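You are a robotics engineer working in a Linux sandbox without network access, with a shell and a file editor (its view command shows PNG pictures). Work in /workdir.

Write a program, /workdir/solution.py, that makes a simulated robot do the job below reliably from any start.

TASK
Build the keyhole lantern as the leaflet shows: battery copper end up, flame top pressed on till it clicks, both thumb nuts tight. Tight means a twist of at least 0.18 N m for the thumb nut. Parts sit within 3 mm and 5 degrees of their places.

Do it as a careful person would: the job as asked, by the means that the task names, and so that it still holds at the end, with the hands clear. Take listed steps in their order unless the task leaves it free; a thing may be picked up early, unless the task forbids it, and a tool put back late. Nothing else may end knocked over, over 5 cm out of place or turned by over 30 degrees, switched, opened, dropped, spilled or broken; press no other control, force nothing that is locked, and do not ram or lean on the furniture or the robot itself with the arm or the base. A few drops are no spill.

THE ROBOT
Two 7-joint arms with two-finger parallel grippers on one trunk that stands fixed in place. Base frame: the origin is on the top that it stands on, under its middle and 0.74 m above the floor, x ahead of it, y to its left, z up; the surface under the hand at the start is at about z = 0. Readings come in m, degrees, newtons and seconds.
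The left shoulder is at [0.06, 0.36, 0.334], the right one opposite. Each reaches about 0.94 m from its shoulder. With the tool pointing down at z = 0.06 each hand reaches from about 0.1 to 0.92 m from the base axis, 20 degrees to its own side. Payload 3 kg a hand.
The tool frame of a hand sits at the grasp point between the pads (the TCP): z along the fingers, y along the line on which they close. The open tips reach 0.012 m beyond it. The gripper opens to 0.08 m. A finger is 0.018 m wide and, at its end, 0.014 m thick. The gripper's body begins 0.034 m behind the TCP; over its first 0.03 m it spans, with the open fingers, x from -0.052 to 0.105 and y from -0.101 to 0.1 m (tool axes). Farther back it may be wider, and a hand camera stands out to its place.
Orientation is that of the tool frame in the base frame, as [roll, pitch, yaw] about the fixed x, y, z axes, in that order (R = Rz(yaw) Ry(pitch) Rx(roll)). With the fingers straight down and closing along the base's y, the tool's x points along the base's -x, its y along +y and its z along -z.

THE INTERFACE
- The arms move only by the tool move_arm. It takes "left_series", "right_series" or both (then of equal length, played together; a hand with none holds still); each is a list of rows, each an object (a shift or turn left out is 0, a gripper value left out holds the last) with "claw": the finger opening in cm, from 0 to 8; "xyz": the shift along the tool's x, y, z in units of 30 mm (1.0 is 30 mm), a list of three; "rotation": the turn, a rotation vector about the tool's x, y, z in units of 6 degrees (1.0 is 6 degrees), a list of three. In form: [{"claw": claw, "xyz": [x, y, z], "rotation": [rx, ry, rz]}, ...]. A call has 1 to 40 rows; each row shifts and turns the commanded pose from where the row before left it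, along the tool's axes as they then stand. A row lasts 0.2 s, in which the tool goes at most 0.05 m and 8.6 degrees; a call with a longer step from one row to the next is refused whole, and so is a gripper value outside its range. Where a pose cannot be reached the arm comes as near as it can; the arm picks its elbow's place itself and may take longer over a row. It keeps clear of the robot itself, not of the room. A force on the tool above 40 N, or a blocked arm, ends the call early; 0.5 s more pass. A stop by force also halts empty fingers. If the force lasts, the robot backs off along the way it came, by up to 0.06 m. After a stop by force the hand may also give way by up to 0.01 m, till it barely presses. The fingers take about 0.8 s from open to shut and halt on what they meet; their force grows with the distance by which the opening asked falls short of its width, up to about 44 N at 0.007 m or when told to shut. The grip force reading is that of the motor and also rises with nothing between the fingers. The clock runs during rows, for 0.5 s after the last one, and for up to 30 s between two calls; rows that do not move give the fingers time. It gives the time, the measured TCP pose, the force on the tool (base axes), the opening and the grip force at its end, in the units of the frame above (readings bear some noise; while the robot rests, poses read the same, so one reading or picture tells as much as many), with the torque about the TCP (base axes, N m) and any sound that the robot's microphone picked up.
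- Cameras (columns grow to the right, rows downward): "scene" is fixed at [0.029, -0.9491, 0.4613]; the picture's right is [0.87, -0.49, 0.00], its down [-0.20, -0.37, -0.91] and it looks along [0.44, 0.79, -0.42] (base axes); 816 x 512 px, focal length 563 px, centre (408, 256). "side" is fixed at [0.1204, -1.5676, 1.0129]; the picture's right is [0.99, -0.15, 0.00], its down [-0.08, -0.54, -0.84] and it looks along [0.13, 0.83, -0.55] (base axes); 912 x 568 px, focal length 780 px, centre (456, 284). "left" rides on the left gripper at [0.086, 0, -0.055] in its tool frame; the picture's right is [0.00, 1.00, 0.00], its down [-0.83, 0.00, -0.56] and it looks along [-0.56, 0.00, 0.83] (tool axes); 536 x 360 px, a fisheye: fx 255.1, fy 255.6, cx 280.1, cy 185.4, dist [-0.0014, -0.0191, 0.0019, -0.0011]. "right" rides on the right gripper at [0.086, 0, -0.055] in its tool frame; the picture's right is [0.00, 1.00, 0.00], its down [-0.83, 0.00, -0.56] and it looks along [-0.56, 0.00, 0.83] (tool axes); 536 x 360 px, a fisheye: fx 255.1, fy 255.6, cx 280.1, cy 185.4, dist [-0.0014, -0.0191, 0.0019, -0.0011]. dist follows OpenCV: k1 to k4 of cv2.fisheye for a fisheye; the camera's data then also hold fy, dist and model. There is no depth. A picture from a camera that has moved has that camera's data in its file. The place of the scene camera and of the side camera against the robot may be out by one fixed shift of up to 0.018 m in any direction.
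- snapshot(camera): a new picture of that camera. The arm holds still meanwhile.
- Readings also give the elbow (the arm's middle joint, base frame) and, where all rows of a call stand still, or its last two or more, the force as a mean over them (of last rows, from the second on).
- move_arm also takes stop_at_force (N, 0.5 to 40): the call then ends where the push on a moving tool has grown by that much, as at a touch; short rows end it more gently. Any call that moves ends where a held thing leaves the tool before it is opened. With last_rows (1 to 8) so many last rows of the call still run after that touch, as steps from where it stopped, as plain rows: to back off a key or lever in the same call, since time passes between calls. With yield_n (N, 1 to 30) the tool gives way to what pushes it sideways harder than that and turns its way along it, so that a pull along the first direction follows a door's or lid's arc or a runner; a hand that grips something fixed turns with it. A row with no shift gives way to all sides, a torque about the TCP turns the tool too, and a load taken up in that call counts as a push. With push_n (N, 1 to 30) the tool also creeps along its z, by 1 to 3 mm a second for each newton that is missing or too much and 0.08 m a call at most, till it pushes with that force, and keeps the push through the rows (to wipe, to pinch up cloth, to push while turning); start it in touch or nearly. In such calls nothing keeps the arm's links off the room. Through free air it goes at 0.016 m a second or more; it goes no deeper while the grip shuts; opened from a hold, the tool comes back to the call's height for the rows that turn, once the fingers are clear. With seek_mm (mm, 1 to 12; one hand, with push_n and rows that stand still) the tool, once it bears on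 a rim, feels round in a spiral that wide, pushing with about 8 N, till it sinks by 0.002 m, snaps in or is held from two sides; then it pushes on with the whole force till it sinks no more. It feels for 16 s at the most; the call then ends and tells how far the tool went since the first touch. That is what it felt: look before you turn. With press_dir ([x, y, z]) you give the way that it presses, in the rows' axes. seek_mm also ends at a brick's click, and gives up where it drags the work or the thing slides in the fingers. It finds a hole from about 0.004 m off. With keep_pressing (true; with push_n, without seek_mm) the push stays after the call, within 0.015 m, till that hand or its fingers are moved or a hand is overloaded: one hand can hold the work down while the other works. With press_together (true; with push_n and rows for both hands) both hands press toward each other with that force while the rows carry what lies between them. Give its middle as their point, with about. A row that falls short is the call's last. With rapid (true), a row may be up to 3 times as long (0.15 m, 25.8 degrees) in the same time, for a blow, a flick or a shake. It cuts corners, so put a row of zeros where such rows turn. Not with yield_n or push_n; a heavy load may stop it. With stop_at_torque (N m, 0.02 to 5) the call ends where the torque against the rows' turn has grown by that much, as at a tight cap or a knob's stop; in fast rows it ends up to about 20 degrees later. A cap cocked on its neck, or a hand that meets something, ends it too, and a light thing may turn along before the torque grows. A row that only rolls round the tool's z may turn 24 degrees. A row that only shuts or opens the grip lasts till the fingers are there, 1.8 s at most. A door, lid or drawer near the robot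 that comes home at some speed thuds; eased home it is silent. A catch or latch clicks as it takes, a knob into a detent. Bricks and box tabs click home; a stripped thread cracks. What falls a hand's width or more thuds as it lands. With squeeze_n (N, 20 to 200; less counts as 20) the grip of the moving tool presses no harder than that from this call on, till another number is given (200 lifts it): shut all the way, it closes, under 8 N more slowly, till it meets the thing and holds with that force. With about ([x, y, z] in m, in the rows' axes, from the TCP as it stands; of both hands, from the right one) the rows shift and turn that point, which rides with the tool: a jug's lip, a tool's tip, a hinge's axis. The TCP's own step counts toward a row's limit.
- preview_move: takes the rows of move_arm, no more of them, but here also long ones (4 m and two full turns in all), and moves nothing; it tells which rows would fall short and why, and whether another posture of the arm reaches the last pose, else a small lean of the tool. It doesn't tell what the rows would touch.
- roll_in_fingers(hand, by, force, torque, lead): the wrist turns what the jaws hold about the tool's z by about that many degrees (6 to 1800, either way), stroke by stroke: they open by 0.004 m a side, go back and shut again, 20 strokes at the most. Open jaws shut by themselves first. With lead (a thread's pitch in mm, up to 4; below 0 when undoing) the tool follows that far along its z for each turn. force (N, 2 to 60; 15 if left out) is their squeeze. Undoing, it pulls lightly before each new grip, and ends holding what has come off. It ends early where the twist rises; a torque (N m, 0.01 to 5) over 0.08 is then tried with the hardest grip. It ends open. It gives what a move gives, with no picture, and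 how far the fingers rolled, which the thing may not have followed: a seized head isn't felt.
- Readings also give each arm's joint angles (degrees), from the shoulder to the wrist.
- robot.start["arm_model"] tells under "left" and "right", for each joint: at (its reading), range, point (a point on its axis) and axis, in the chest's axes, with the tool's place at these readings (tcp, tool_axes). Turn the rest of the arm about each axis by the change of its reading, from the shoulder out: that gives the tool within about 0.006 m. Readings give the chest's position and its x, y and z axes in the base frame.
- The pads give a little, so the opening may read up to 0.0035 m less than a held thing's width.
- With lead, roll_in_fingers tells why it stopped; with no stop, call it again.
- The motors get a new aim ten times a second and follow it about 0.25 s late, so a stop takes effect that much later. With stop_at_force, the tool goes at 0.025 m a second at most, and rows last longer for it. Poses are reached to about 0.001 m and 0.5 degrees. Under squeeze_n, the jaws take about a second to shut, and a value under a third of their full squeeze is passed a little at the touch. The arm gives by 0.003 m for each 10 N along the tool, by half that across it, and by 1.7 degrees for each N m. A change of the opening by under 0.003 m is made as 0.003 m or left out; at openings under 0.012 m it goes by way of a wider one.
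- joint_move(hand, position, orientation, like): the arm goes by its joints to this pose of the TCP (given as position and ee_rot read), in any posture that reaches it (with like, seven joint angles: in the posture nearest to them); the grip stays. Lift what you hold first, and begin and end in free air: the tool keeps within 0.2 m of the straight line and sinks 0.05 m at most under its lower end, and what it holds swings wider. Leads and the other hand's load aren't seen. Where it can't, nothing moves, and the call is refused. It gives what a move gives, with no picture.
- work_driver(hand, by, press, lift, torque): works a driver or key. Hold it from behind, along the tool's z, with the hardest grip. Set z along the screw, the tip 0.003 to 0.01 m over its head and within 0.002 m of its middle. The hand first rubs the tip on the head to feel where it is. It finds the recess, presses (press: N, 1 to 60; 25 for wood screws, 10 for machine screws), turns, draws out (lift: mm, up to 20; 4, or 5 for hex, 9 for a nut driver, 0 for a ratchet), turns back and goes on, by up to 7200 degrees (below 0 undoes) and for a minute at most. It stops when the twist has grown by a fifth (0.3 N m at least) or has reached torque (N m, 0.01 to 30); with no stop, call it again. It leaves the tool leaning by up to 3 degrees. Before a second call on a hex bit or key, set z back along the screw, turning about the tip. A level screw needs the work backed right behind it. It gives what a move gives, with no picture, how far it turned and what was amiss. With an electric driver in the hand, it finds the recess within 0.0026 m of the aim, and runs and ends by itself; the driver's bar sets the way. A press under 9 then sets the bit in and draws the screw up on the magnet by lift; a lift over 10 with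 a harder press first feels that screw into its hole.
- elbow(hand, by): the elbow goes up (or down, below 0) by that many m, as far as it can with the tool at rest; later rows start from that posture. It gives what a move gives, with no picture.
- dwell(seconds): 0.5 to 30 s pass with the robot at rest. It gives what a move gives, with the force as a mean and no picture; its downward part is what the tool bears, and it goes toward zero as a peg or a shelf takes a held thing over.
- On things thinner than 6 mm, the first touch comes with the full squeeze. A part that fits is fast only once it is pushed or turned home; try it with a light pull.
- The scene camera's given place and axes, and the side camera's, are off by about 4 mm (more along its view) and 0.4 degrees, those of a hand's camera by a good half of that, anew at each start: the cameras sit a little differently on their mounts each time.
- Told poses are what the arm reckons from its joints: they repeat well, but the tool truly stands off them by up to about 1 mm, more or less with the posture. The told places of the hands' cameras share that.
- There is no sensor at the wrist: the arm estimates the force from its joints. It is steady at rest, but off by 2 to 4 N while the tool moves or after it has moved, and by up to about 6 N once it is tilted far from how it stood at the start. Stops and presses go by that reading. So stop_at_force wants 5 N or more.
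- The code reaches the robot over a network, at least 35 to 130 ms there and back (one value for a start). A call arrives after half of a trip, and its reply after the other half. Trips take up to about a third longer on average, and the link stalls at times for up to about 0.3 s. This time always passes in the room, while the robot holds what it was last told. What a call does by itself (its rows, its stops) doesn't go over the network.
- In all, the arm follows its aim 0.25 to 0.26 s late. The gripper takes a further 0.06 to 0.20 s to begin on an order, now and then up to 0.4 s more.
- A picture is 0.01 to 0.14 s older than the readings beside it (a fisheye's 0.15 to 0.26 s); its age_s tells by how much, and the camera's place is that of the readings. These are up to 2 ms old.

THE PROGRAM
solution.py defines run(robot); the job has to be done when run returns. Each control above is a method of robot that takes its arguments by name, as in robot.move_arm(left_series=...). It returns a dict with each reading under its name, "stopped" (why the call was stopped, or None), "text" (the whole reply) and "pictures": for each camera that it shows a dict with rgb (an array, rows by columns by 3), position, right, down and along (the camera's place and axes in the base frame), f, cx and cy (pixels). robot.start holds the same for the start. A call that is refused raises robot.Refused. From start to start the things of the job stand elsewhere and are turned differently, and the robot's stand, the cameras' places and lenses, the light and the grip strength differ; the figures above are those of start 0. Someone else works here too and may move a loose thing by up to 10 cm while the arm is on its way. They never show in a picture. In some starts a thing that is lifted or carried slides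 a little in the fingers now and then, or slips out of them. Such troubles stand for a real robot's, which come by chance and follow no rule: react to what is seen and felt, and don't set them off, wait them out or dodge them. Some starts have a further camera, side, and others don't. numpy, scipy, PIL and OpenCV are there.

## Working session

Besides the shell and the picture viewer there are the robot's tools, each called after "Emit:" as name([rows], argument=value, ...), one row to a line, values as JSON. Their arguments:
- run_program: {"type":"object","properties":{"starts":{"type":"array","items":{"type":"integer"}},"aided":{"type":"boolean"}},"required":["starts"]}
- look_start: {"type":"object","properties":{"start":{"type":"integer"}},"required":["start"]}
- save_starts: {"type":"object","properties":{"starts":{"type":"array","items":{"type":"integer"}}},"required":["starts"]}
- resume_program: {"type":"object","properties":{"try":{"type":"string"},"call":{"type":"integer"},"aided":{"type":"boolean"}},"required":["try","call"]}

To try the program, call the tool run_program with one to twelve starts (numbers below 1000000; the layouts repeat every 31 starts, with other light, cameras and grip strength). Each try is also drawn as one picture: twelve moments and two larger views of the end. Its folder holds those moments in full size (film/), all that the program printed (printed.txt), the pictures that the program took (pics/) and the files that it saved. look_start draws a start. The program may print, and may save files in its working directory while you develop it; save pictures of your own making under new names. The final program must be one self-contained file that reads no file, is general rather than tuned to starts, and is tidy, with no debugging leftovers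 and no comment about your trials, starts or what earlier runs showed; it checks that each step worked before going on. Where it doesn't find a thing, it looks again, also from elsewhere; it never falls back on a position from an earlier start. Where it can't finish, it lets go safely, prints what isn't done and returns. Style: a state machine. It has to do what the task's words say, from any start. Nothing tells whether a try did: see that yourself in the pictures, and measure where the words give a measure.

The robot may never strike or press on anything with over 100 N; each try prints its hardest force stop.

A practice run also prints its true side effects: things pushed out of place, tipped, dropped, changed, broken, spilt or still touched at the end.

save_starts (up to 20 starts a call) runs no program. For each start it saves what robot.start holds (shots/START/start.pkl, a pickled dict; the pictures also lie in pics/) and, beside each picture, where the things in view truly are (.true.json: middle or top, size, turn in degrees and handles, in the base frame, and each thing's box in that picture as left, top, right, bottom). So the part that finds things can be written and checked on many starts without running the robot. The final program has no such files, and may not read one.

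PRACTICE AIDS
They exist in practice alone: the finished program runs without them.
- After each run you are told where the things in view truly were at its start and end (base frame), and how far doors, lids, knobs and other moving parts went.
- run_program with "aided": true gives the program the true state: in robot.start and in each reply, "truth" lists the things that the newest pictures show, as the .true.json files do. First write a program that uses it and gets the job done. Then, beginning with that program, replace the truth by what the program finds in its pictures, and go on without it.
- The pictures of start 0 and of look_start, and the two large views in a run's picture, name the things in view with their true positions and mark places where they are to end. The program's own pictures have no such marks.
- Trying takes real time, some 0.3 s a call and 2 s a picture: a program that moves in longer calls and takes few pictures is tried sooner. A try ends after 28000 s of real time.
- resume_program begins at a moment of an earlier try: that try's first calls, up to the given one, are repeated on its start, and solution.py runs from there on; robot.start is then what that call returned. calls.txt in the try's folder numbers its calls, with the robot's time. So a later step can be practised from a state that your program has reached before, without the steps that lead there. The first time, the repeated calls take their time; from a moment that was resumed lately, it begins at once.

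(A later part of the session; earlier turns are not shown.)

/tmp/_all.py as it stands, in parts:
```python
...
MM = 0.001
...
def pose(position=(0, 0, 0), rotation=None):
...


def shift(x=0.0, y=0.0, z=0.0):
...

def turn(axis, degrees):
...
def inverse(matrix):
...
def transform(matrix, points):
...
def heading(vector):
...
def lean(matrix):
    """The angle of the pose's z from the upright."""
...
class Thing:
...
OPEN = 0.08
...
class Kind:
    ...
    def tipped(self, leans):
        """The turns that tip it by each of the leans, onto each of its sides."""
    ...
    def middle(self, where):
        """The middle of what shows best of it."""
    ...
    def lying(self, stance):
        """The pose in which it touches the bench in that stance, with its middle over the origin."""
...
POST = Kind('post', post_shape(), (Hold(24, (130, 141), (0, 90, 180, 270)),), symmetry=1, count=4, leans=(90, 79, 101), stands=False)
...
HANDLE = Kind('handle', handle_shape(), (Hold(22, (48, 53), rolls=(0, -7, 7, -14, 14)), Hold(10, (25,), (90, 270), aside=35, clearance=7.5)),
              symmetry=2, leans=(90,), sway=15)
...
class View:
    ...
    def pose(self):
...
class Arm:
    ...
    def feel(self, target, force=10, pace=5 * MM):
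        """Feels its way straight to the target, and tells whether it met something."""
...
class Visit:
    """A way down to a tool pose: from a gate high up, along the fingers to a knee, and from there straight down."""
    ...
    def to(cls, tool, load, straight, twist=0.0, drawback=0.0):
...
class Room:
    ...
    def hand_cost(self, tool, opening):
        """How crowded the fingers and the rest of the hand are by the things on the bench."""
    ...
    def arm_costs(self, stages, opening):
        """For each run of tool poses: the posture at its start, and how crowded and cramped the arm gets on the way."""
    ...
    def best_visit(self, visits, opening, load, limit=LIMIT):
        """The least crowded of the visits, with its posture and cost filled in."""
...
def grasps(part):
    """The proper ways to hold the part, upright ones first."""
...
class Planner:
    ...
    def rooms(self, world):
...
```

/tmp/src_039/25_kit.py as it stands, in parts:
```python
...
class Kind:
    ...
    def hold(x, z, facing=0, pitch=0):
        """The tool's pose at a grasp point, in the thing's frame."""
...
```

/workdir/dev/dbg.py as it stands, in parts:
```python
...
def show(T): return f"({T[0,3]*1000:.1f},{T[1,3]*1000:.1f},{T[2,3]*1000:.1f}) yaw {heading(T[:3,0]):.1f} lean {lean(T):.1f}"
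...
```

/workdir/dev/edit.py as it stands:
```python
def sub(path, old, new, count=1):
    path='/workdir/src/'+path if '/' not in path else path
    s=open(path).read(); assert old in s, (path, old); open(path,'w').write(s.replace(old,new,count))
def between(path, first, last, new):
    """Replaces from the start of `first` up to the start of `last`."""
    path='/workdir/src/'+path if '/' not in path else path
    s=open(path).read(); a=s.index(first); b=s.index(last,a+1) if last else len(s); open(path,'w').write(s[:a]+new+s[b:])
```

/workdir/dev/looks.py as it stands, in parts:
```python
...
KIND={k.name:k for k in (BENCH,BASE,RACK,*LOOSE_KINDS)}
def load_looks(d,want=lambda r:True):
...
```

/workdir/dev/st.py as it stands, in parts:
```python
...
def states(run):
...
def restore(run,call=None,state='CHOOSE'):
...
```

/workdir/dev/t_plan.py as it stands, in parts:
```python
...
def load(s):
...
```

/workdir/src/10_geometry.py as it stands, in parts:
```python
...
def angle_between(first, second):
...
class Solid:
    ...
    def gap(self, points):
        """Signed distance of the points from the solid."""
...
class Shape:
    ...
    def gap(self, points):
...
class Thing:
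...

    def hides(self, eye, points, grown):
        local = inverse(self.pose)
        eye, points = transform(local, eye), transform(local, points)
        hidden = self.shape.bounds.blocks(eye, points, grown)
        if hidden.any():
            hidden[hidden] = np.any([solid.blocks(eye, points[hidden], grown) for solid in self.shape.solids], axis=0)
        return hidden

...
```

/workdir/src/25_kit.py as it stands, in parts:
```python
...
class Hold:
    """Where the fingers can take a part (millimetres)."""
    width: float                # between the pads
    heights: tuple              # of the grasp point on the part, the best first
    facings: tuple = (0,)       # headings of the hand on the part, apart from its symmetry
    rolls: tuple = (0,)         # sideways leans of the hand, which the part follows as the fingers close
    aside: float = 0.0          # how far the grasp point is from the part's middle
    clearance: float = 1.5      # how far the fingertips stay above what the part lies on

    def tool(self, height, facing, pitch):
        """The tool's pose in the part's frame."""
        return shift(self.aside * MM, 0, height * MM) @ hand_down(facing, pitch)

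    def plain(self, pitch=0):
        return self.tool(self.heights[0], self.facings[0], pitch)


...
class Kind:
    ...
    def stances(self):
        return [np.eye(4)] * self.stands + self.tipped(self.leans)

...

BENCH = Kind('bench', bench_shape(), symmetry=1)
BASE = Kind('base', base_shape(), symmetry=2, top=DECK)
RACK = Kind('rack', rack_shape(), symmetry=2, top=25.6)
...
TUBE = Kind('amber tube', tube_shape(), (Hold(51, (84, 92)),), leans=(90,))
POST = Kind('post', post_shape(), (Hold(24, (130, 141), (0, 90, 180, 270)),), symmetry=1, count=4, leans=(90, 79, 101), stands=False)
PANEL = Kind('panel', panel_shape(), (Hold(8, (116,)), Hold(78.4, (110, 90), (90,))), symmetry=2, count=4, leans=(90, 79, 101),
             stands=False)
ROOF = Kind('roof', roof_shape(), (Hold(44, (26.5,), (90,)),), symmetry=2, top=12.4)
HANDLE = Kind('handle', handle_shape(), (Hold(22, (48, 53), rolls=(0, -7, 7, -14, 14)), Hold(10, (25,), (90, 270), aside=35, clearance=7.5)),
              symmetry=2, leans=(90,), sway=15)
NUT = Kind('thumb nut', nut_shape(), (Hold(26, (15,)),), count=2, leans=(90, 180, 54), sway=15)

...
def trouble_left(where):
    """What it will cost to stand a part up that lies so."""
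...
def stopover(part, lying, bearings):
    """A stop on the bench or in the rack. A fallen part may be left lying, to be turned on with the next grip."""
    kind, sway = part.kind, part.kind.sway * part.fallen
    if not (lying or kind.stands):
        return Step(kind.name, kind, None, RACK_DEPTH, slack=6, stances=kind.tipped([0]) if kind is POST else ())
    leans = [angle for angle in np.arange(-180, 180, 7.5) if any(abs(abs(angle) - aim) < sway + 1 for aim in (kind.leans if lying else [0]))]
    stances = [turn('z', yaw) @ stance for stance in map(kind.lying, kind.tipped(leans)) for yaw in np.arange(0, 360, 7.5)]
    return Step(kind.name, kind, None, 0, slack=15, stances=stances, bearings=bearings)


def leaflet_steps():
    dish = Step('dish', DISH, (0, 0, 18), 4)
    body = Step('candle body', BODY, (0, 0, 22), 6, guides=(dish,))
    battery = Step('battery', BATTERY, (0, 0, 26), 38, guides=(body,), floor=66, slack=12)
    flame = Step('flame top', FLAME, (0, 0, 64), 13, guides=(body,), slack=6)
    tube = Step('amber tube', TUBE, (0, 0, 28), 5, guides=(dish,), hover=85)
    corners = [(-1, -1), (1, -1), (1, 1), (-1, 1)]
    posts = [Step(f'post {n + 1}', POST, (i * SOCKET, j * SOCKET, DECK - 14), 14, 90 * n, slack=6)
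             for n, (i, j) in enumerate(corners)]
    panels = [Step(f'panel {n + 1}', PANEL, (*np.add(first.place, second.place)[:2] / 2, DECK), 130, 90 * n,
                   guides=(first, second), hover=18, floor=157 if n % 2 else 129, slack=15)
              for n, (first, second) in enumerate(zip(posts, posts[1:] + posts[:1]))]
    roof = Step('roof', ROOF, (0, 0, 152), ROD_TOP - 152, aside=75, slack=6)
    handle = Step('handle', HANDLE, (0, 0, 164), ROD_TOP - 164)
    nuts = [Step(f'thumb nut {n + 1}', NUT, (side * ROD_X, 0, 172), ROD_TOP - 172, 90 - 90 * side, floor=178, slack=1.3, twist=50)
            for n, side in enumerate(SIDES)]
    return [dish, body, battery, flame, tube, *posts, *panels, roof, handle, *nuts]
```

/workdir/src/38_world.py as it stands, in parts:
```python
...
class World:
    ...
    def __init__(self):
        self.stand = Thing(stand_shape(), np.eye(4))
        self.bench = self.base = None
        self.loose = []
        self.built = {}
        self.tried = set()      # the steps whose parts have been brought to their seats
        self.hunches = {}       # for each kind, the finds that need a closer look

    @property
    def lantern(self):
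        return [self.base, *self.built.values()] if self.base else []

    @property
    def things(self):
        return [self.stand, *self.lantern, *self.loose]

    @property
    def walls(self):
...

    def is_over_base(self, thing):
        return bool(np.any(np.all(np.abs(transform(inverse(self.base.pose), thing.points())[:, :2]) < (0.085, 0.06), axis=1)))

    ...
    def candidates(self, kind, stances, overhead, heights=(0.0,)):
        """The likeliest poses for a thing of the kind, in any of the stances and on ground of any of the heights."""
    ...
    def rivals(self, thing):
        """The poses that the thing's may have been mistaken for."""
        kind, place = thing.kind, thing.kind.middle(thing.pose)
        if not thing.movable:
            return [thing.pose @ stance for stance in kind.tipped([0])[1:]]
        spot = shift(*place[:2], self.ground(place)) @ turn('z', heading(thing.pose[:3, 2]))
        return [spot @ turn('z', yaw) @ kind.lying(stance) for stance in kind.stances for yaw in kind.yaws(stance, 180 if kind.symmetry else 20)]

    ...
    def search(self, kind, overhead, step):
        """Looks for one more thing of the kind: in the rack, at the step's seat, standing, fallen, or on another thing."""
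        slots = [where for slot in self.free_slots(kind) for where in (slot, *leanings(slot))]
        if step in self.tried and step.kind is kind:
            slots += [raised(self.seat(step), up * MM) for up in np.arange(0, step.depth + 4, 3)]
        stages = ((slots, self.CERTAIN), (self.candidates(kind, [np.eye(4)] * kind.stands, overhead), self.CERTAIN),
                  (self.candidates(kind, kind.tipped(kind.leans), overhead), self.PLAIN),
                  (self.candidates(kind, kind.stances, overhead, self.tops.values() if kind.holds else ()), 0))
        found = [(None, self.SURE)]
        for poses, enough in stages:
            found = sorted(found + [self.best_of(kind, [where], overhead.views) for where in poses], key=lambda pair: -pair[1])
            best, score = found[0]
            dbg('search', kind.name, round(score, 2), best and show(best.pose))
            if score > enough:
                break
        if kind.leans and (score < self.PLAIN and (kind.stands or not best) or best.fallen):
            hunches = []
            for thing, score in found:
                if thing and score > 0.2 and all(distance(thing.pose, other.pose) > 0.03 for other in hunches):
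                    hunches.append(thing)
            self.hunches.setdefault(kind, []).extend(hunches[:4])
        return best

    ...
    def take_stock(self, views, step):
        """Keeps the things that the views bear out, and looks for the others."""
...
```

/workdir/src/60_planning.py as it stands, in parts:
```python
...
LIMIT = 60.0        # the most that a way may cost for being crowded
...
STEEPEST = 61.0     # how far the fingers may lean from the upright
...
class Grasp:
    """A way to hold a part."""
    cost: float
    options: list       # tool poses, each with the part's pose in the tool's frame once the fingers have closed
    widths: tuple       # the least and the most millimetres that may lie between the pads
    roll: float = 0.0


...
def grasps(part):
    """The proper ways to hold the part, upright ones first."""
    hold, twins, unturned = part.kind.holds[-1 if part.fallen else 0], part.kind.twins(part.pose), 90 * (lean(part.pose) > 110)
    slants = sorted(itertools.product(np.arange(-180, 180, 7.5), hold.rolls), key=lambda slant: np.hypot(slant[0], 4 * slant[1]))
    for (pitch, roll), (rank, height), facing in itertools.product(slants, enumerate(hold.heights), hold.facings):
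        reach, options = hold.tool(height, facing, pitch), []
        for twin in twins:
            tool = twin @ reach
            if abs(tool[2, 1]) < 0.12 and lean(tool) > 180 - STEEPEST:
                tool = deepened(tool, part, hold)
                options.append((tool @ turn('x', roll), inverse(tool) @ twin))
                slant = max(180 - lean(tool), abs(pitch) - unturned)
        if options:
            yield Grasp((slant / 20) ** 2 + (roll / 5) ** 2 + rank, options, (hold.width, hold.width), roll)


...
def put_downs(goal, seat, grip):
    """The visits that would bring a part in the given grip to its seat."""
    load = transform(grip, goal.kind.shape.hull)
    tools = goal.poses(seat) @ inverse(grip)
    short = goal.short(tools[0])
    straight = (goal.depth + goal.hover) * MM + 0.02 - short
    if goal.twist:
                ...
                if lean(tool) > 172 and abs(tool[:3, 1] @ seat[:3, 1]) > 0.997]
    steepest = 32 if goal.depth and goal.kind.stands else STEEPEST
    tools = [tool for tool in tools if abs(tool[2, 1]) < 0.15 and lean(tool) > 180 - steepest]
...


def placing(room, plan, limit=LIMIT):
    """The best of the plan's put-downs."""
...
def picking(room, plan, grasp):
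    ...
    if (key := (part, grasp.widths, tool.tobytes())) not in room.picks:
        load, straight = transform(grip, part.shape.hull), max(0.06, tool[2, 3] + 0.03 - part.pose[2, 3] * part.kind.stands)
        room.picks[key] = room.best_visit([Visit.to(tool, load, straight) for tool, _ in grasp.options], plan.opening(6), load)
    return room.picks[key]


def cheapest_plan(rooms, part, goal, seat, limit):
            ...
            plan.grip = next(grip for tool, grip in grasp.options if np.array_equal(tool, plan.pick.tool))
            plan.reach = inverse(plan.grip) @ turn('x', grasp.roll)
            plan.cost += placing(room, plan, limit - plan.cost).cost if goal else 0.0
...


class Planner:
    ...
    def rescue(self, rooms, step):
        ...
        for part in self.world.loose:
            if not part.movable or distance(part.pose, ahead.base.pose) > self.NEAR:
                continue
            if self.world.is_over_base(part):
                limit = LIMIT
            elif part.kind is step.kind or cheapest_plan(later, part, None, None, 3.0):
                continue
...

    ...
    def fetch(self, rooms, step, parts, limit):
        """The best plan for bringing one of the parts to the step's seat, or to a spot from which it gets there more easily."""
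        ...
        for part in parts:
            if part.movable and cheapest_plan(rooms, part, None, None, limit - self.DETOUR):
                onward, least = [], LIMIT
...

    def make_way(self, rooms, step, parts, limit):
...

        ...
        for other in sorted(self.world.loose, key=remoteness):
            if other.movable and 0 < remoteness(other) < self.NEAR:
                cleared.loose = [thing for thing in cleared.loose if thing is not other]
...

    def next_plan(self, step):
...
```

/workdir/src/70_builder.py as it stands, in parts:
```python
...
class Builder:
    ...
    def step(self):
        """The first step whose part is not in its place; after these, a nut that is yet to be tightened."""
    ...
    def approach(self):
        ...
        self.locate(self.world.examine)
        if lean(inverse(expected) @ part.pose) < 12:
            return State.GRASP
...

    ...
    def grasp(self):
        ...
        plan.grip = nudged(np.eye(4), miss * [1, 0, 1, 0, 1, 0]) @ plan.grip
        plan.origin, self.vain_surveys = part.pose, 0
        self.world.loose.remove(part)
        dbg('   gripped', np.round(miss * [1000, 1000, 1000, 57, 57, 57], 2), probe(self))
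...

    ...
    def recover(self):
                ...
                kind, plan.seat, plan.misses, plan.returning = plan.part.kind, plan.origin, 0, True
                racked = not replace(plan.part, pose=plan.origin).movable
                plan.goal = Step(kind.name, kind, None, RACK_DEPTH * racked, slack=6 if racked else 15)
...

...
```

View /tmp/o.png

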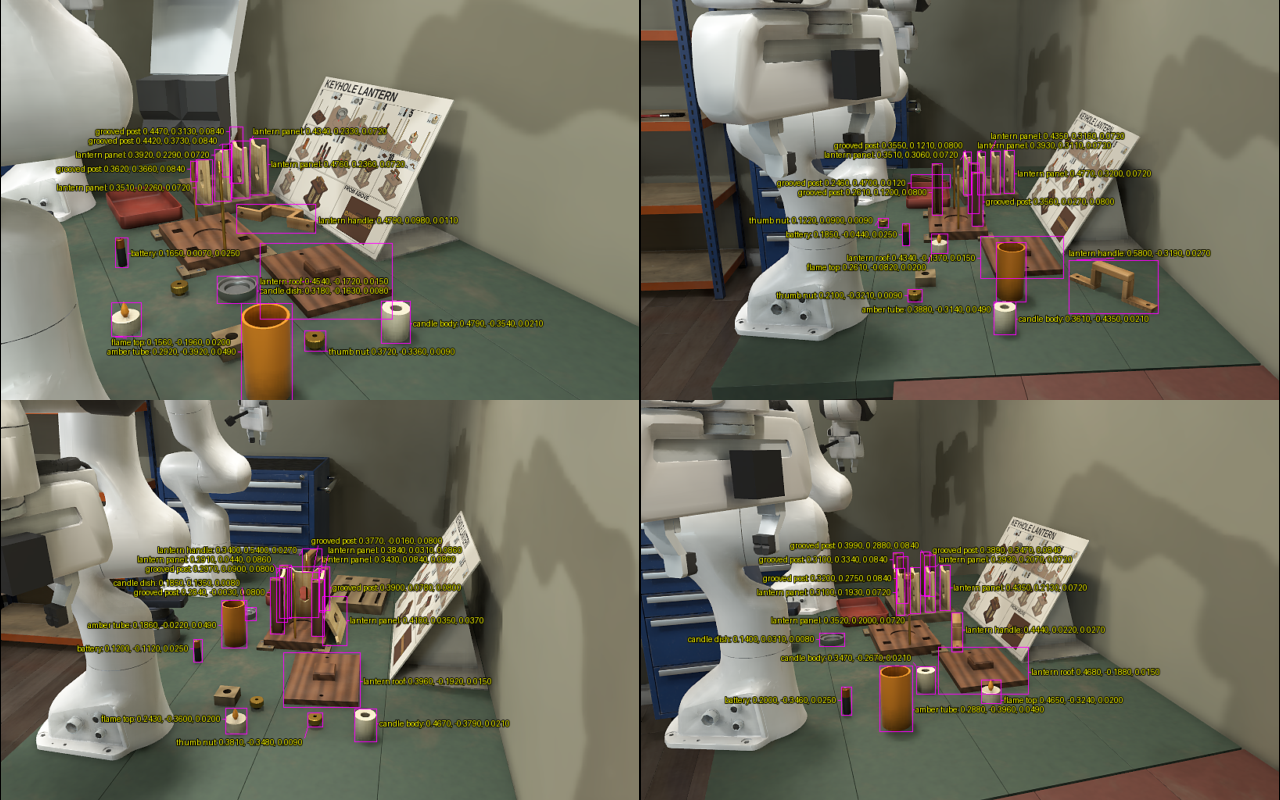

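```bash
cd /workdir && awk -F'[][ ]' '$2>=640 && $2<=668' runs/040_start19/log.txt | cut -c1-190 | grep -v "route\|leaning" | head -24; cat > /tmp/b.py <<'EOF'
exec(open('/workdir/dev/st.py').read())
for run,call,kind in (('30',103,HANDLE),('10',239,POST)):
    b=restore('runs/040_start'+run,call); parts=[t for t in b.world.loose if t.kind is kind]; print(run,[(show(p.pose),round(heading(p.pose[:3,2]))) for p in parts])
    for part in parts[:1]:
      for room in b.planner.rooms(b.world):
        for g in grasps(part):
          op=min(OPEN,(g.widths[1]+12)*MM)
          for o,grip in g.options:
            if round(180-lean(o))%15: continue
            v=Visit.to(o,transform(grip,part.shape.hull),0.06); print(' ',room.arm.side,show(o),round(g.cost),min(999,room.arm_costs(np.array([v.stages]),op)[1].round(1)[0]),min(999,round(room.hand_cost(o,op),1)))
EOF
python3 /tmp/b.py | awk '$(NF-1)<999 || $NF<999 || NF<9' | head -60
```

```text
[640 1132s]    located [ 0.    0.31 -0.05 -0.    0.02  0.  ] 0.75 TRUE-est [ 0.1 -0.9 -0.5] yaw -0.3 tilt 90 z [0.0, 0.024]
[642 1135s]    width 0.0239 30.1 [ 1.4 -0.4  0.5]
[644 1136s]    gripped [ 0.74 -0.4   0.5   0.07  0.1   0.23] TRUE-est [ 1.1 -0.7 -0.5] yaw -0.4 tilt 90 z [0.0, 0.024]
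[645 1138s] CARRY post
[645 1138s]    place (508.5,621.1,16.2) yaw -52.5 lean 135.1 17.9
[648 1142s] ALIGN post
[651 1146s]    held 0.5 0.45 [ 0.   -1.72  0.  ]
[651 1146s]    sighted TRUE-est [-0.5  0.2 -0.7] yaw -0.5 tilt 90 z [0.021, 0.045]
[652 1148s] INSERT post
[653 1151s]    stopped: stopped in row 12 (left hand): the force on the tool changed by as much as was asked; the commanded pose now l
[655 1152s]    inserted 0 0.9 0.0 [ 1.03 -0.24 -0.27  0.03  0.1   0.07] TRUE-est [ 0.3 -0.  -0.5] yaw -0.5 tilt 90 z [0.0, 0.024]
[655 1152s] RELEASE post
[657 1155s] SETTLE post
[659 1156s]    located [ 0.72  0.21 -0.86 -0.   -0.21 -0.  ] 0.75 TRUE-est [ 0.6  0.5 -0. ] yaw -0.3 tilt 90 z [0.0, 0.024]
[660 1159s] CHOOSE post
[660 1159s] plan post left (509.3,619.5,16.6) yaw -52.7 lean 135.0 32.1
[660 1159s] APPROACH post
[666 1172s]    located [ 0.19  0.36  0.23 -0.   -0.03 -0.  ] 0.72 TRUE-est [ 0.8  0.4 -0.4] yaw -0.3 tilt 90 z [0.0, 0.024]
[666 1172s] GRASP post
30 [('(458.9,81.8,10.8) yaw -50.3 lean 90.0', 40)]
  left (500.5,70.8,22.1) yaw -140.3 lean 135.0 5 999 2.3
  left (500.5,70.8,22.2) yaw 39.7 lean 150.0 9 999 1.1
  left (500.5,70.8,22.2) yaw -140.3 lean 150.0 9 999 1.1
  left (455.7,124.7,22.2) yaw -140.3 lean 150.0 9 181.4 999
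  left (500.5,70.8,21.2) yaw 39.7 lean 165.0 14 999 0.5
  left (500.5,70.8,21.2) yaw -140.3 lean 165.0 14 999 0.5
  left (455.7,124.7,21.2) yaw -140.3 lean 165.0 14 2.0 999
  left (455.7,124.7,19.3) yaw 39.7 lean 180.0 20 819.3 999
  left (500.5,70.8,19.3) yaw 39.7 lean 180.0 20 999 0.3
  left (500.5,70.8,19.3) yaw -140.3 lean 180.0 20 999 0.3
  left (455.7,124.7,19.3) yaw -140.3 lean 180.0 20 775.8 999
  left (455.7,124.7,21.2) yaw 39.7 lean 165.0 28 2.5 999
  left (500.5,70.8,21.2) yaw 39.7 lean 165.0 28 999 0.4
  left (500.5,70.8,21.2) yaw -140.3 lean 165.0 28 999 0.4
  left (455.7,124.7,21.2) yaw -140.3 lean 165.0 28 94.9 999
  left (455.7,124.7,22.2) yaw 39.7 lean 150.0 36 3.6 999
  left (500.5,70.8,22.2) yaw 39.7 lean 150.0 36 999 0.7
  right (500.5,70.8,22.1) yaw -140.3 lean 135.0 5 999 2.3
  right (500.5,70.8,22.2) yaw 39.7 lean 150.0 9 999 1.1
  right (500.5,70.8,22.2) yaw -140.3 lean 150.0 9 999 1.1
  right (500.5,70.8,21.2) yaw 39.7 lean 165.0 14 999 0.5
  right (500.5,70.8,21.2) yaw -140.3 lean 165.0 14 999 0.5
  right (455.7,124.7,21.2) yaw -140.3 lean 165.0 14 2.0 999
  right (500.5,70.8,19.3) yaw 39.7 lean 180.0 20 999 0.3
  right (500.5,70.8,19.3) yaw -140.3 lean 180.0 20 999 0.3
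  right (500.5,70.8,21.2) yaw 39.7 lean 165.0 28 999 0.4
  right (500.5,70.8,21.2) yaw -140.3 lean 165.0 28 999 0.4
  right (500.5,70.8,22.2) yaw 39.7 lean 150.0 36 999 0.7
  right (455.7,124.7,22.1) yaw 39.7 lean 135.0 46 1.0 999
10 [('(186.6,516.4,12.0) yaw 132.6 lean 90.0', -38)]
  left (288.5,435.7,16.6) yaw -38.4 lean 150.0 9 6.4 999
  left (297.2,428.9,16.6) yaw -38.4 lean 150.0 10 5.0 999
  left (288.5,435.7,16.6) yaw 141.6 lean 150.0 9 1.7 999
  left (297.2,428.9,16.6) yaw 141.6 lean 150.0 10 2.8 999
  left (288.5,435.7,15.5) yaw -38.4 lean 120.0 56 32.2 999
  left (297.2,428.9,15.5) yaw -38.4 lean 120.0 57 53.2 999
  left (288.5,435.7,15.5) yaw 141.6 lean 120.0 56 32.8 999
  left (297.2,428.9,15.5) yaw 141.6 lean 120.0 57 53.6 999
  right (297.2,428.9,16.6) yaw -38.4 lean 150.0 10 8.9 999
  right (297.2,428.9,16.6) yaw 141.6 lean 150.0 10 8.7 999
```

```bash
cd /workdir && cat > /tmp/h.py <<'EOF'
import pickle,numpy as np
recs=pickle.load(open('runs/040_start19/looks.pkl','rb')); last=None
for r in recs:
    T=r['truth']; T=T['things'] if isinstance(T,dict) else T
    p=[np.round(t['centre'],2).tolist() for t in T or [] if 'panel' in t['name']]
    if p and 520<r['call']<720: print(r['call'],r['state'],p)
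EOF
python3 /tmp/h.py | awk '{k=$3$4$5; if(k!=l)print; l=k}' | head -20;  awk -F'[][ ]' '$2>=540 && $2<=566' runs/040_start19/log.txt | cut -c1-170 | grep -v "route\|leaning" | head -24
```

```text
525 INSPECT [[0.41, 0.38, 0.07], [0.45, 0.38, 0.07], [0.49, 0.36, 0.07], [0.53, 0.36, 0.07]]
546 ALIGN [[0.2, 0.38, 0.03], [0.18, 0.36, 0.04], [0.4, 0.23, 0.11], [0.21, 0.27, 0.07]]
[540 957s]    gripped [-0.    0.07 -0.11  0.02  0.2   0.11] TRUE-est [ 0.7 -0.7  0.6] yaw 0.4 tilt 9 z [0.012, 0.158]
[541 959s] CARRY post
[541 959s]    place (387.1,216.1,139.2) yaw 169.2 lean 179.8 0.2
[543 961s] ALIGN post
[546 964s]    held 0.09 0.11 [-0.   -4.21 -0.  ]
[546 964s]    sighted TRUE-est [ 57.6 -11.4  37.4] yaw -0.2 tilt 66 z [0.109, 0.19]
[546 964s]    drift [ 0.25 -0.4   0.8 ] [-0.01 -0.03  0.04] []
[548 967s]    stopped: stopped in row 3 (left hand): the force on the tool changed by as much as was asked; the commanded pose now li
[548 967s] TROUBLE the post met something above its seat
[548 967s] RECOVER post
[549 969s] CARRY post
[549 969s]    place (548.9,516.5,147.1) yaw -104.6 lean 170.8 1.0
[551 971s] ALIGN post
[554 974s]    held 0.17 0.11 [-0.   -0.23  0.  ]
[554 974s]    sighted TRUE-est [16.9 61.4 27.7] yaw -0.5 tilt 56 z [0.102, 0.202]
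[554 974s]    drift [-0.22 -0.02 -0.09] [ 0. -0.  0.] []
[558 978s]    held 0.17 0.11 [-0.   -0.28  0.  ]
[558 978s]    sighted TRUE-est [16.7 61.  28. ] yaw -0.5 tilt 56 z [0.09, 0.19]
[558 978s]    drift [-0.25 -0.24 -0.14] [ 0.01 -0.   -0.01] []
[559 980s] INSERT post
[562 984s]    inserted 0 -1.9 0.0 [ 0.37 -0.23  1.98 -0.12  0.11 -0.12] TRUE-est [16.8 61.2 27.9] yaw -0.5 tilt 56 z [0.061, 0.161]
[562 984s] RELEASE post
[564 987s] SETTLE post
[566 988s]    located [-0.73  0.04  0.18  0.1  -0.    0.58] 0.08 TRUE-est [  9.6  33.6 -72.6] yaw 115.0 tilt 90 z [0.0, 0.024]
```

```bash
cd /workdir && cat > /tmp/b.py <<'EOF'
exec(open('/workdir/dev/st.py').read())
for run,call in (('040_start19',316),('039_start28',348)):
    b=restore('runs/'+run,call); w=b.world
    print([show(t.pose) for t in w.loose if t.kind is HANDLE]); w.loose=[t for t in w.loose if t.kind is not HANDLE]
    for r in pickle.load(open(f'runs/{run}/looks.pkl','rb')):
        T=r['truth']; T=T['things'] if isinstance(T,dict) else T
        if r['call']<call: h=next((t for t in T or [] if 'handle' in t['name']),None) or h if 'h' in globals() else None
    print(h['centre'],h['yaw'],h['tilt'],'bench frame',transform(inverse(w.bench.pose),np.array(h['centre'])).round(3),round(h['yaw']-heading(w.bench.pose[:3,0])))
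    for flip in (0,180):
      part=Thing(HANDLE.shape,shift(*h['centre'][:2])@turn('z',h['yaw']+90+flip)@HANDLE.lying(HANDLE.tipped([90])[0]),HANDLE); w.loose.append(part)
      print(' top toward',round(heading(part.pose[:3,2]))); out=[]
      for room in b.planner.rooms(w):
        for g in grasps(part):
          op=min(OPEN,(g.widths[1]+12)*MM)
          for o,grip in g.options:
            v=Visit.to(o,transform(grip,part.shape.hull),0.06); a=room.arm_costs(np.array([v.stages]),op)[1][0]; hc=room.hand_cost(o,op); out.append((a+hc+g.cost,room.arm.side,show(o),round(g.cost),round(a,1),round(hc,1),room,v,op,grip))
      for o in sorted(out,key=lambda o:o[0])[:4]: print('   ',*o[1:6],round(o[6].best_visit([o[7]],o[8],transform(o[9],part.shape.hull),1e9).cost,1))
      w.loose.remove(part)
EOF
python3 /tmp/b.py
```

```text
['(496.0,170.0,10.9) yaw -102.7 lean 90.0']
[0.523, 0.165, 0.011] -103.0 90 bench frame [-0.03   0.024  0.011] -92
 top toward -13
    right (514.0,131.2,19.5) yaw 167.0 lean 180.0 20 3.2 0.3 3.5
    left (514.0,131.2,19.5) yaw 167.0 lean 180.0 20 3.2 0.3 3.5
    right (529.8,199.4,20.6) yaw 167.0 lean 172.5 24 1.3 0.4 2.4
    left (529.8,199.4,19.5) yaw 167.0 lean 180.0 20 5.1 0.4 5.5
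 top toward 167
    right (532.0,198.8,20.6) yaw 167.0 lean 172.5 17 1.6 0.4 2.8
    left (532.0,198.8,20.6) yaw 167.0 lean 172.5 17 2.1 0.4 3.3
    right (516.2,130.6,19.5) yaw 167.0 lean 180.0 20 4.7 0.3 5.0
    left (516.2,130.6,19.5) yaw 167.0 lean 180.0 20 4.7 0.3 5.0
[]
[0.41, 0.193, 0.011] 96.0 90 bench frame [-0.16   0.032  0.011] 91
 top toward -174
    left (414.8,158.3,19.5) yaw 6.0 lean 180.0 20 1.3 0.4 1.7
    left (414.8,158.3,19.5) yaw -174.0 lean 180.0 20 1.3 0.4 1.8
    right (407.5,227.9,20.6) yaw 6.0 lean 172.5 17 5.0 0.5 6.2
    right (414.8,158.3,20.6) yaw 6.0 lean 172.5 24 0.5 0.3 1.0
 top toward 6
    left (412.5,158.1,22.5) yaw -174.0 lean 142.5 7 0.2 1.1 1.3
    right (412.5,158.1,22.5) yaw -174.0 lean 142.5 7 0.2 1.1 1.4
    left (405.2,227.7,22.5) yaw -174.0 lean 142.5 7 0.2 1.2 2.5
    left (412.5,158.1,22.4) yaw -174.0 lean 150.0 9 0.1 0.7 0.9
```

```bash
cd /workdir && cat src/35_search.py && cat > /tmp/e.py <<'EOF'
exec(open('/workdir/dev/edit.py').read())
between('10_geometry.py','    @property\n    def movable','    def hides(self, eye, points, grown):\n        local = inverse(self.pose)','')
sub('25_kit.py','''    rolls: tuple = (0,)         # sideways leans of the hand, which the part follows as the fingers close
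''','''    rolls: tuple = (0,)         # turns of the hand against the part, which follows as the fingers close
    axis: str = 'x'             # the tool's axis for those turns
''')
sub('25_kit.py','return [np.eye(4)] * self.stands + self.tipped(self.leans)','return self.tipped([0])[:1] + self.tipped(self.leans)')
sub('25_kit.py',"(Hold(24, (130, 141), (0, 90, 180, 270)),), symmetry=1, count=4, leans=(90, 79, 101), stands=False)",
"(Hold(24, (130, 141), ALL_SIDES), Hold(24, (130, 100, 70, 40), ALL_SIDES)),\n            symmetry=1, count=4, leans=(90, 79, 101))")
sub('25_kit.py',"BENCH = Kind","ALL_SIDES = (0, 90, 180, 270)\nBENCH = Kind")
sub('25_kit.py',"""(Hold(8, (116,)), Hold(78.4, (110, 90), (90,))), symmetry=2, count=4, leans=(90, 79, 101),
             stands=False)""","""(Hold(8, (116,)), Hold(78.4, (110, 90), (90,))),
             symmetry=2, count=4, leans=(90, 79, 101), stands=False)""")
sub('25_kit.py',"""rolls=(0, -7, 7, -14, 14)), Hold(10, (25,), (90, 270), aside=35, clearance=7.5)),
""","""rolls=(0, -7, 7, -14, 14)),
                                         Hold(10, (25,), (90, 270), (0, -20, 20), 'z', aside=35, clearance=7.5)),
""")
sub('25_kit.py',"slack=6, stances=kind.tipped([0]) if kind is POST else ())","slack=6)")
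sub('38_world.py','''        if not thing.movable:
            return''','''        if kind in (POST, PANEL) and not thing.fallen:
            return''')
sub('38_world.py','''    def is_over_base(''','''    def is_racked(self, where):
        return any(rack.gap(where[:3, 3]) < -4 * MM for rack in self.loose if rack.kind is RACK)

    def is_movable(self, thing):
        """Whether it is a part that may be put aside."""
        return bool(thing.kind.holds) and not self.is_racked(thing.pose)

    def is_over_base(''')
between('38_world.py','        stages = ((slots','        found = [(None','''        upright, *fallen = kind.stances
        tops = self.tops.values() if kind.holds else ()
        stages = ((slots, self.CERTAIN), (self.candidates(kind, [upright], overhead), self.CERTAIN),
                  (self.candidates(kind, [upright], overhead, tops), self.CERTAIN if kind.count < 4 else self.SURE),
                  (self.candidates(kind, fallen, overhead), self.PLAIN), (self.candidates(kind, fallen, overhead, tops), 0))
''')
sub('38_world.py','(kind.stands or not best)','not (best and kind.symmetry)')
sub('60_planning.py','''    roll: float = 0.0
''','''    roll: np.ndarray = field(default_factory=lambda: np.eye(4))     # how the hand is turned against the part before that
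''')
sub('60_planning.py',"options.append((tool @ turn('x', roll), inverse","options.append((tool @ turn(hold.axis, roll), inverse")
sub('60_planning.py',"(hold.width, hold.width), roll)","(hold.width, hold.width), turn(hold.axis, roll))")
sub('60_planning.py',"@ turn('x', grasp.roll)","@ grasp.roll")
sub('60_planning.py',"steepest = 32 if goal.depth and goal.kind.stands else STEEPEST","steepest = 32 if goal.depth and goal.kind not in (POST, PANEL) else STEEPEST")
sub('60_planning.py',"max(0.06, tool[2, 3] + 0.03 - part.pose[2, 3] * part.kind.stands)","max(0.06, tool[2, 3] + 0.03)")
sub('60_planning.py','if not part.movable or','if not self.world.is_movable(part) or')
sub('60_planning.py','if part.movable and','if self.world.is_movable(part) and')
sub('60_planning.py','if other.movable and','if self.world.is_movable(other) and')
sub('60_planning.py','''                limit = LIMIT
''','''                if part.kind is step.kind and (plan := self.fetch(rooms, step, [part], LIMIT + trouble_left(part.pose))):
                    return plan
                limit = LIMIT
''')
sub('70_builder.py','racked = not replace(plan.part, pose=plan.origin).movable','racked = self.world.is_racked(plan.origin)')
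sub('70_builder.py','if lean(inverse(expected) @ part.pose) < 12:','if angle_between(expected, part.pose) < 12:')
sub('70_builder.py','''        plan.origin, self.vain_surveys = part.pose, 0
''','''        if self.world.is_racked(part.pose) and lean(part.pose) > 2:
            # Drawn out aslant, it would jam in its slot and lift the rack.
            part.pose = shift(*part.pose[:3, 3]) @ turn('z', heading(part.pose[:3, 0]))
            arm.feel(part.pose @ inverse(plan.grip), 15)
        plan.origin, self.vain_surveys = part.pose, 0
''')
EOF
python3 /tmp/e.py; cat dev/t_stock.py | head -30
```

```text
# ---------------------------------------------------------------- finding things anywhere on the bench

class Overhead:
    """The views laid over level planes, where an edge or a colour adds up only at its true height."""

    CELL, STEP, DIRECTIONS = 2.5 * MM, 4 * MM, 12

    def __init__(self, views):
        self.views = views
        self.xs, self.ys = np.arange(-32, 288) * self.CELL, np.arange(-288, 288) * self.CELL
        self.edges = {}

    def blend(self, level, measure):
        """The mean over the views of a measure of their pixels at one height; views from straight above count most."""
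        coarse = [axis.reshape(-1, 4).mean(axis=1) for axis in (self.xs, self.ys)]
        points = np.stack(np.meshgrid(*coarse, indexing='ij'), axis=-1)
        points = np.dstack([points, np.full(points.shape[:2], level * self.STEP)])
        total, weights = 0, 1e-3
        for view in self.views:
            weight = view.sees(points, []) * np.maximum(unit(view.pose[:3, 3] - points)[..., 2], 0) ** 4
            weight, pixels = (cv2.resize(array.astype(np.float32), None, fx=4, fy=4) for array in (weight, view.project(points)))
            total, weights = total + weight * measure(view, pixels), weights + weight
        return total / weights

    @staticmethod
    def doubled_slopes(view, pixels):
        """Each cell's edge as a complex number: twice the angle across it, and its plainness up to 1."""
        flat = view.sample(view.smooth, pixels)
        along_x, along_y = (cv2.Scharr(flat, -1, dy, 1 - dy, scale=1 / 32) for dy in (0, 1))
        doubled = np.square(along_x + 1j * along_y).sum(axis=2)
        return doubled / (np.abs(doubled) + (2 * view.grain + 0.03 * flat[..., 0]) ** 2)

    def response(self, level, cue):
        """How well each cell shows a colour, given by name, or an edge, given by the number of its direction."""
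        if isinstance(cue, str):
            return self.blend(level, lambda view, pixels: likeness(view.tints(pixels), cue))
        if level not in self.edges:
            self.edges[level] = self.blend(level, self.doubled_slopes)
        along = -np.exp(-2j * np.pi * cue / self.DIRECTIONS)
        return cv2.dilate(np.maximum((self.edges[level] * along).real, 0).astype(np.float32), np.ones((2, 2), np.uint8))

    @staticmethod
    def top_view(thing):
        """A few of the level edges, and of the coloured points, that show from straight above."""
        eye = np.array([0.001, 0.002, 50.0])
        outline = thing.shape.outline(transform(inverse(thing.pose), eye))
        points, tangents = transform(thing.pose, outline[:, :3]), outline[:, 3:] @ thing.pose[:3, :3].T
        shown = ~thing.hides(eye, points + UP * MM, 0.1 * MM) | ~thing.hides(eye, points + 4 * UP * MM, 0.1 * MM)
        shown &= (np.abs(tangents[:, 2]) < 0.8) & (outline[:, 2] < 0.16)
        edges = list(zip(points[shown], np.arctan2(tangents[shown, 1], tangents[shown, 0])))
        local, names = thing.shape.paint
        points = transform(thing.pose, local)
        shown = ~thing.hides(eye, points + UP * MM, 0.1 * MM)
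        colours = list(zip(points[shown], names[shown].tolist()))
        return [[cues[i] for i in np.unique(np.linspace(0, len(cues), count, endpoint=False).astype(int))] if cues else []
                for cues, count in ((edges, 70), (colours, 25))]

    def places(self, thing, yaws, count, allowed):
        """The likeliest poses of a thing that rests as it does now, but shifted from the origin and turned."""
        edges, colours = self.top_view(thing)
        responses = {}

        def mean(cues, spin):
            total = np.zeros((len(self.xs), len(self.ys)), np.float32)
            for point, cue in cues:
                if not isinstance(cue, str):
                    cue = round((cue + np.radians(heading(spin[:3, 0]))) / np.pi * self.DIRECTIONS) % self.DIRECTIONS
                key = round(point[2] / self.STEP), cue
                if key not in responses:
                    responses[key] = self.response(*key)
                offsets = np.round(transform(spin, point)[:2] / self.CELL).astype(int)
                here, there = (tuple(slice(max(n, 0), min(n, 0) or None) for n in sign * offsets) for sign in (-1, 1))
                total[here] += responses[key][there]
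            return total / len(cues) if cues else 1.0

        best, best_yaw = np.zeros((2, len(self.xs), len(self.ys)), np.float32)
        for yaw in yaws:
            score = mean(edges, turn('z', yaw)) * mean(colours, turn('z', yaw))
            best_yaw[score > best] = yaw
            best = np.maximum(best, score)
        peaks = np.argwhere((best == ndimage.maximum_filter(best, 9)) & (best > 0.02))
        peaks = sorted(peaks, key=lambda peak: -best[tuple(peak)])
        poses = (shift(self.xs[row], self.ys[column]) @ turn('z', best_yaw[row, column]) @ thing.pose for row, column in peaks)
        return list(itertools.islice(filter(allowed, poses), count))
import sys; sys.path.insert(0,'dev')
from world import *
import lib, pickle
for s in map(int,sys.argv[1:]):
    lib.VERBOSE[0]=len(sys.argv)<5
    V,cl,cr=survey_views(f'runs/007_start{s}')
    t0=time.time(); W=World(); W.take_stock(V, None)
    print(s,round(time.time()-t0,1),'missing',[k.name for k in (RACK,*LOOSE_KINDS) if W.missing(k)],'err',[round(min([distance(t.pose,u.pose) for u in W.loose if u.kind is t.kind],default=9)*1000,1) for t in truth_things(s)],'min merit',min((round(merit(t,V,W.things),2),t.kind.name) for t in W.loose))
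```

```bash
cd /workdir && python3 - <<'EOF'
exec(open('/workdir/dev/edit.py').read())
sub('60_planning.py',"max(0.06, tool[2, 3] + 0.03)","np.clip(tool[2, 3] + 0.03, 0.06, 0.18)")
EOF
cat > dev/t_survey.py <<'EOF'
"""usage: t_survey.py 'RUN:CALL:KIND' ...  replays the first survey from that call on, then plans (negative call: the last survey)."""
exec(open('/workdir/dev/st.py').read())
import time,sys
_d=dbg
def dbg(*a):
    if a[0]=='search' and a[1]==kind.name: print('  ',*a,round(time.time()-t))
for arg in sys.argv[1:]:
    run,call,kind=arg.split(':'); run='runs/'+run; kind=eval(kind); S=states(run)
    idx=[i for i,s in enumerate(S) if s[2]=='SURVEY' and s[0]>=int(call)]; i=idx[-1 if int(call)<0 else 0]
    b=restore(run,S[i][0],'SURVEY'); recs,_=load_looks(run,lambda r:S[i][0]<r['call']<=S[i+1][0])
    t=time.time(); print('==',arg); b.world.take_stock([r['view'] for r in recs],b.step)
    print('  hunches',[show(h.pose) for h in b.world.hunches.get(kind,[])])
    step=next(s for s in b.steps if s.kind is kind and s not in b.world.built)
    for n in range(4):
        t=time.time(); p=b.planner.next_plan(step)
        if not p: print('  none',round(time.time()-t)); break
        pl=placing(b.planner.rooms(b.world)[b.arms.index(p.arm)],p); new=pl.tool@p.grip
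        print('  ',round(time.time()-t),'s',p.goal.name,p.arm.side,show(p.pick.tool),p.widths,round(p.cost,1),'->',show(pl.tool),round(lean(new)),flush=True)
        if p.goal is step: break
        k=p.part.kind; p.part.pose=new if lean(new)<1 or not k.sway else shift(*k.middle(new)[:2])@turn("z",heading(new[:3,2]))@k.lying(k.tipped([min((0,*k.leans),key=lambda a:abs(a-lean(new)))])[0])
EOF
timeout 560 python3 dev/t_survey.py 040_start19:60:POST 040_start22:-1:POST 040_start30:-1:HANDLE > /tmp/f0.txt 2>&1 & timeout 560 python3 dev/t_survey.py 040_start5:-1:PANEL 040_start23:-1:PANEL 040_start10:239:POST > /tmp/f1.txt 2>&1; wait; cut -c1-220 /tmp/f0.txt /tmp/f1.txt
```

```text
== 040_start19:60:POST
   search post 0.4 None 3
   search post 0.4 None 4
   search post 0.66 (395.6,223.3,21.9) yaw -101.0 lean 0.0 6
  hunches []
   12 s post 1 right (395.5,223.4,151.9) yaw -12.7 lean 180.0 (24, 24) 1.1 -> (369.9,123.5,138.1) yaw 169.2 lean 179.9 0
== 040_start22:-1:POST
   search post 0.4 None 8
   search post 0.4 None 9
   search post 0.62 (421.9,501.0,26.3) yaw -88.7 lean 0.0 12
  hunches []
   7 s post 4 left (422.0,501.1,158.2) yaw 90.9 lean 165.0 (24, 24) 2.3 -> (261.5,170.2,139.8) yaw 179.7 lean 165.0 0
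== 040_start30:-1:HANDLE
  hunches []
  none 9
== 040_start5:-1:PANEL
   search panel 0.4 None 6
   search panel 0.7 (309.2,134.8,-0.0) yaw 83.2 lean 0.0 7
  hunches []
   4 s panel 4 left (308.8,134.8,116.0) yaw 83.2 lean 180.0 (8, 8) 2.6 -> (298.1,-51.6,169.0) yaw 2.3 lean 180.0 0
== 040_start23:-1:PANEL
   search panel 0.4 None 5
   search panel 0.4 None 6
   search panel 0.65 (483.6,135.7,26.2) yaw -89.8 lean 0.0 10
  hunches []
   5 s panel 4 left (483.6,135.8,142.1) yaw 90.1 lean 180.0 (8, 8) 2.4 -> (331.2,-58.3,169.0) yaw -3.7 lean 180.0 0
== 040_start10:239:POST
   search post 0.4 None 8
   search post 0.4 None 9
   search post 0.4 None 12
   search post 0.61 (302.5,423.9,11.9) yaw 51.7 lean 90.0 37
  hunches ['(302.6,424.0,11.9) yaw 51.7 lean 90.0', '(187.9,514.3,12.2) yaw 147.1 lean 90.0', '(269.7,117.7,22.4) yaw -98.7 lean 0.0', '(516.6,-235.5,8.9) yaw 36.7 lean 79.0']
   11 s post left (271.2,448.7,16.5) yaw 141.7 lean 150.0 (24, 24) 74.0 -> (554.9,521.2,16.4) yaw 82.5 lean 150.0 90
   12 s post left (566.6,610.5,16.3) yaw -97.5 lean 135.0 (24, 24) 15.1 -> (555.8,561.7,130.0) yaw 157.5 lean 135.0 0
   5 s post 4 left (560.0,560.0,130.0) yaw -112.5 lean 180.0 (24, 24) 0.6 -> (261.8,25.9,138.4) yaw 0.8 lean 180.0 0
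```

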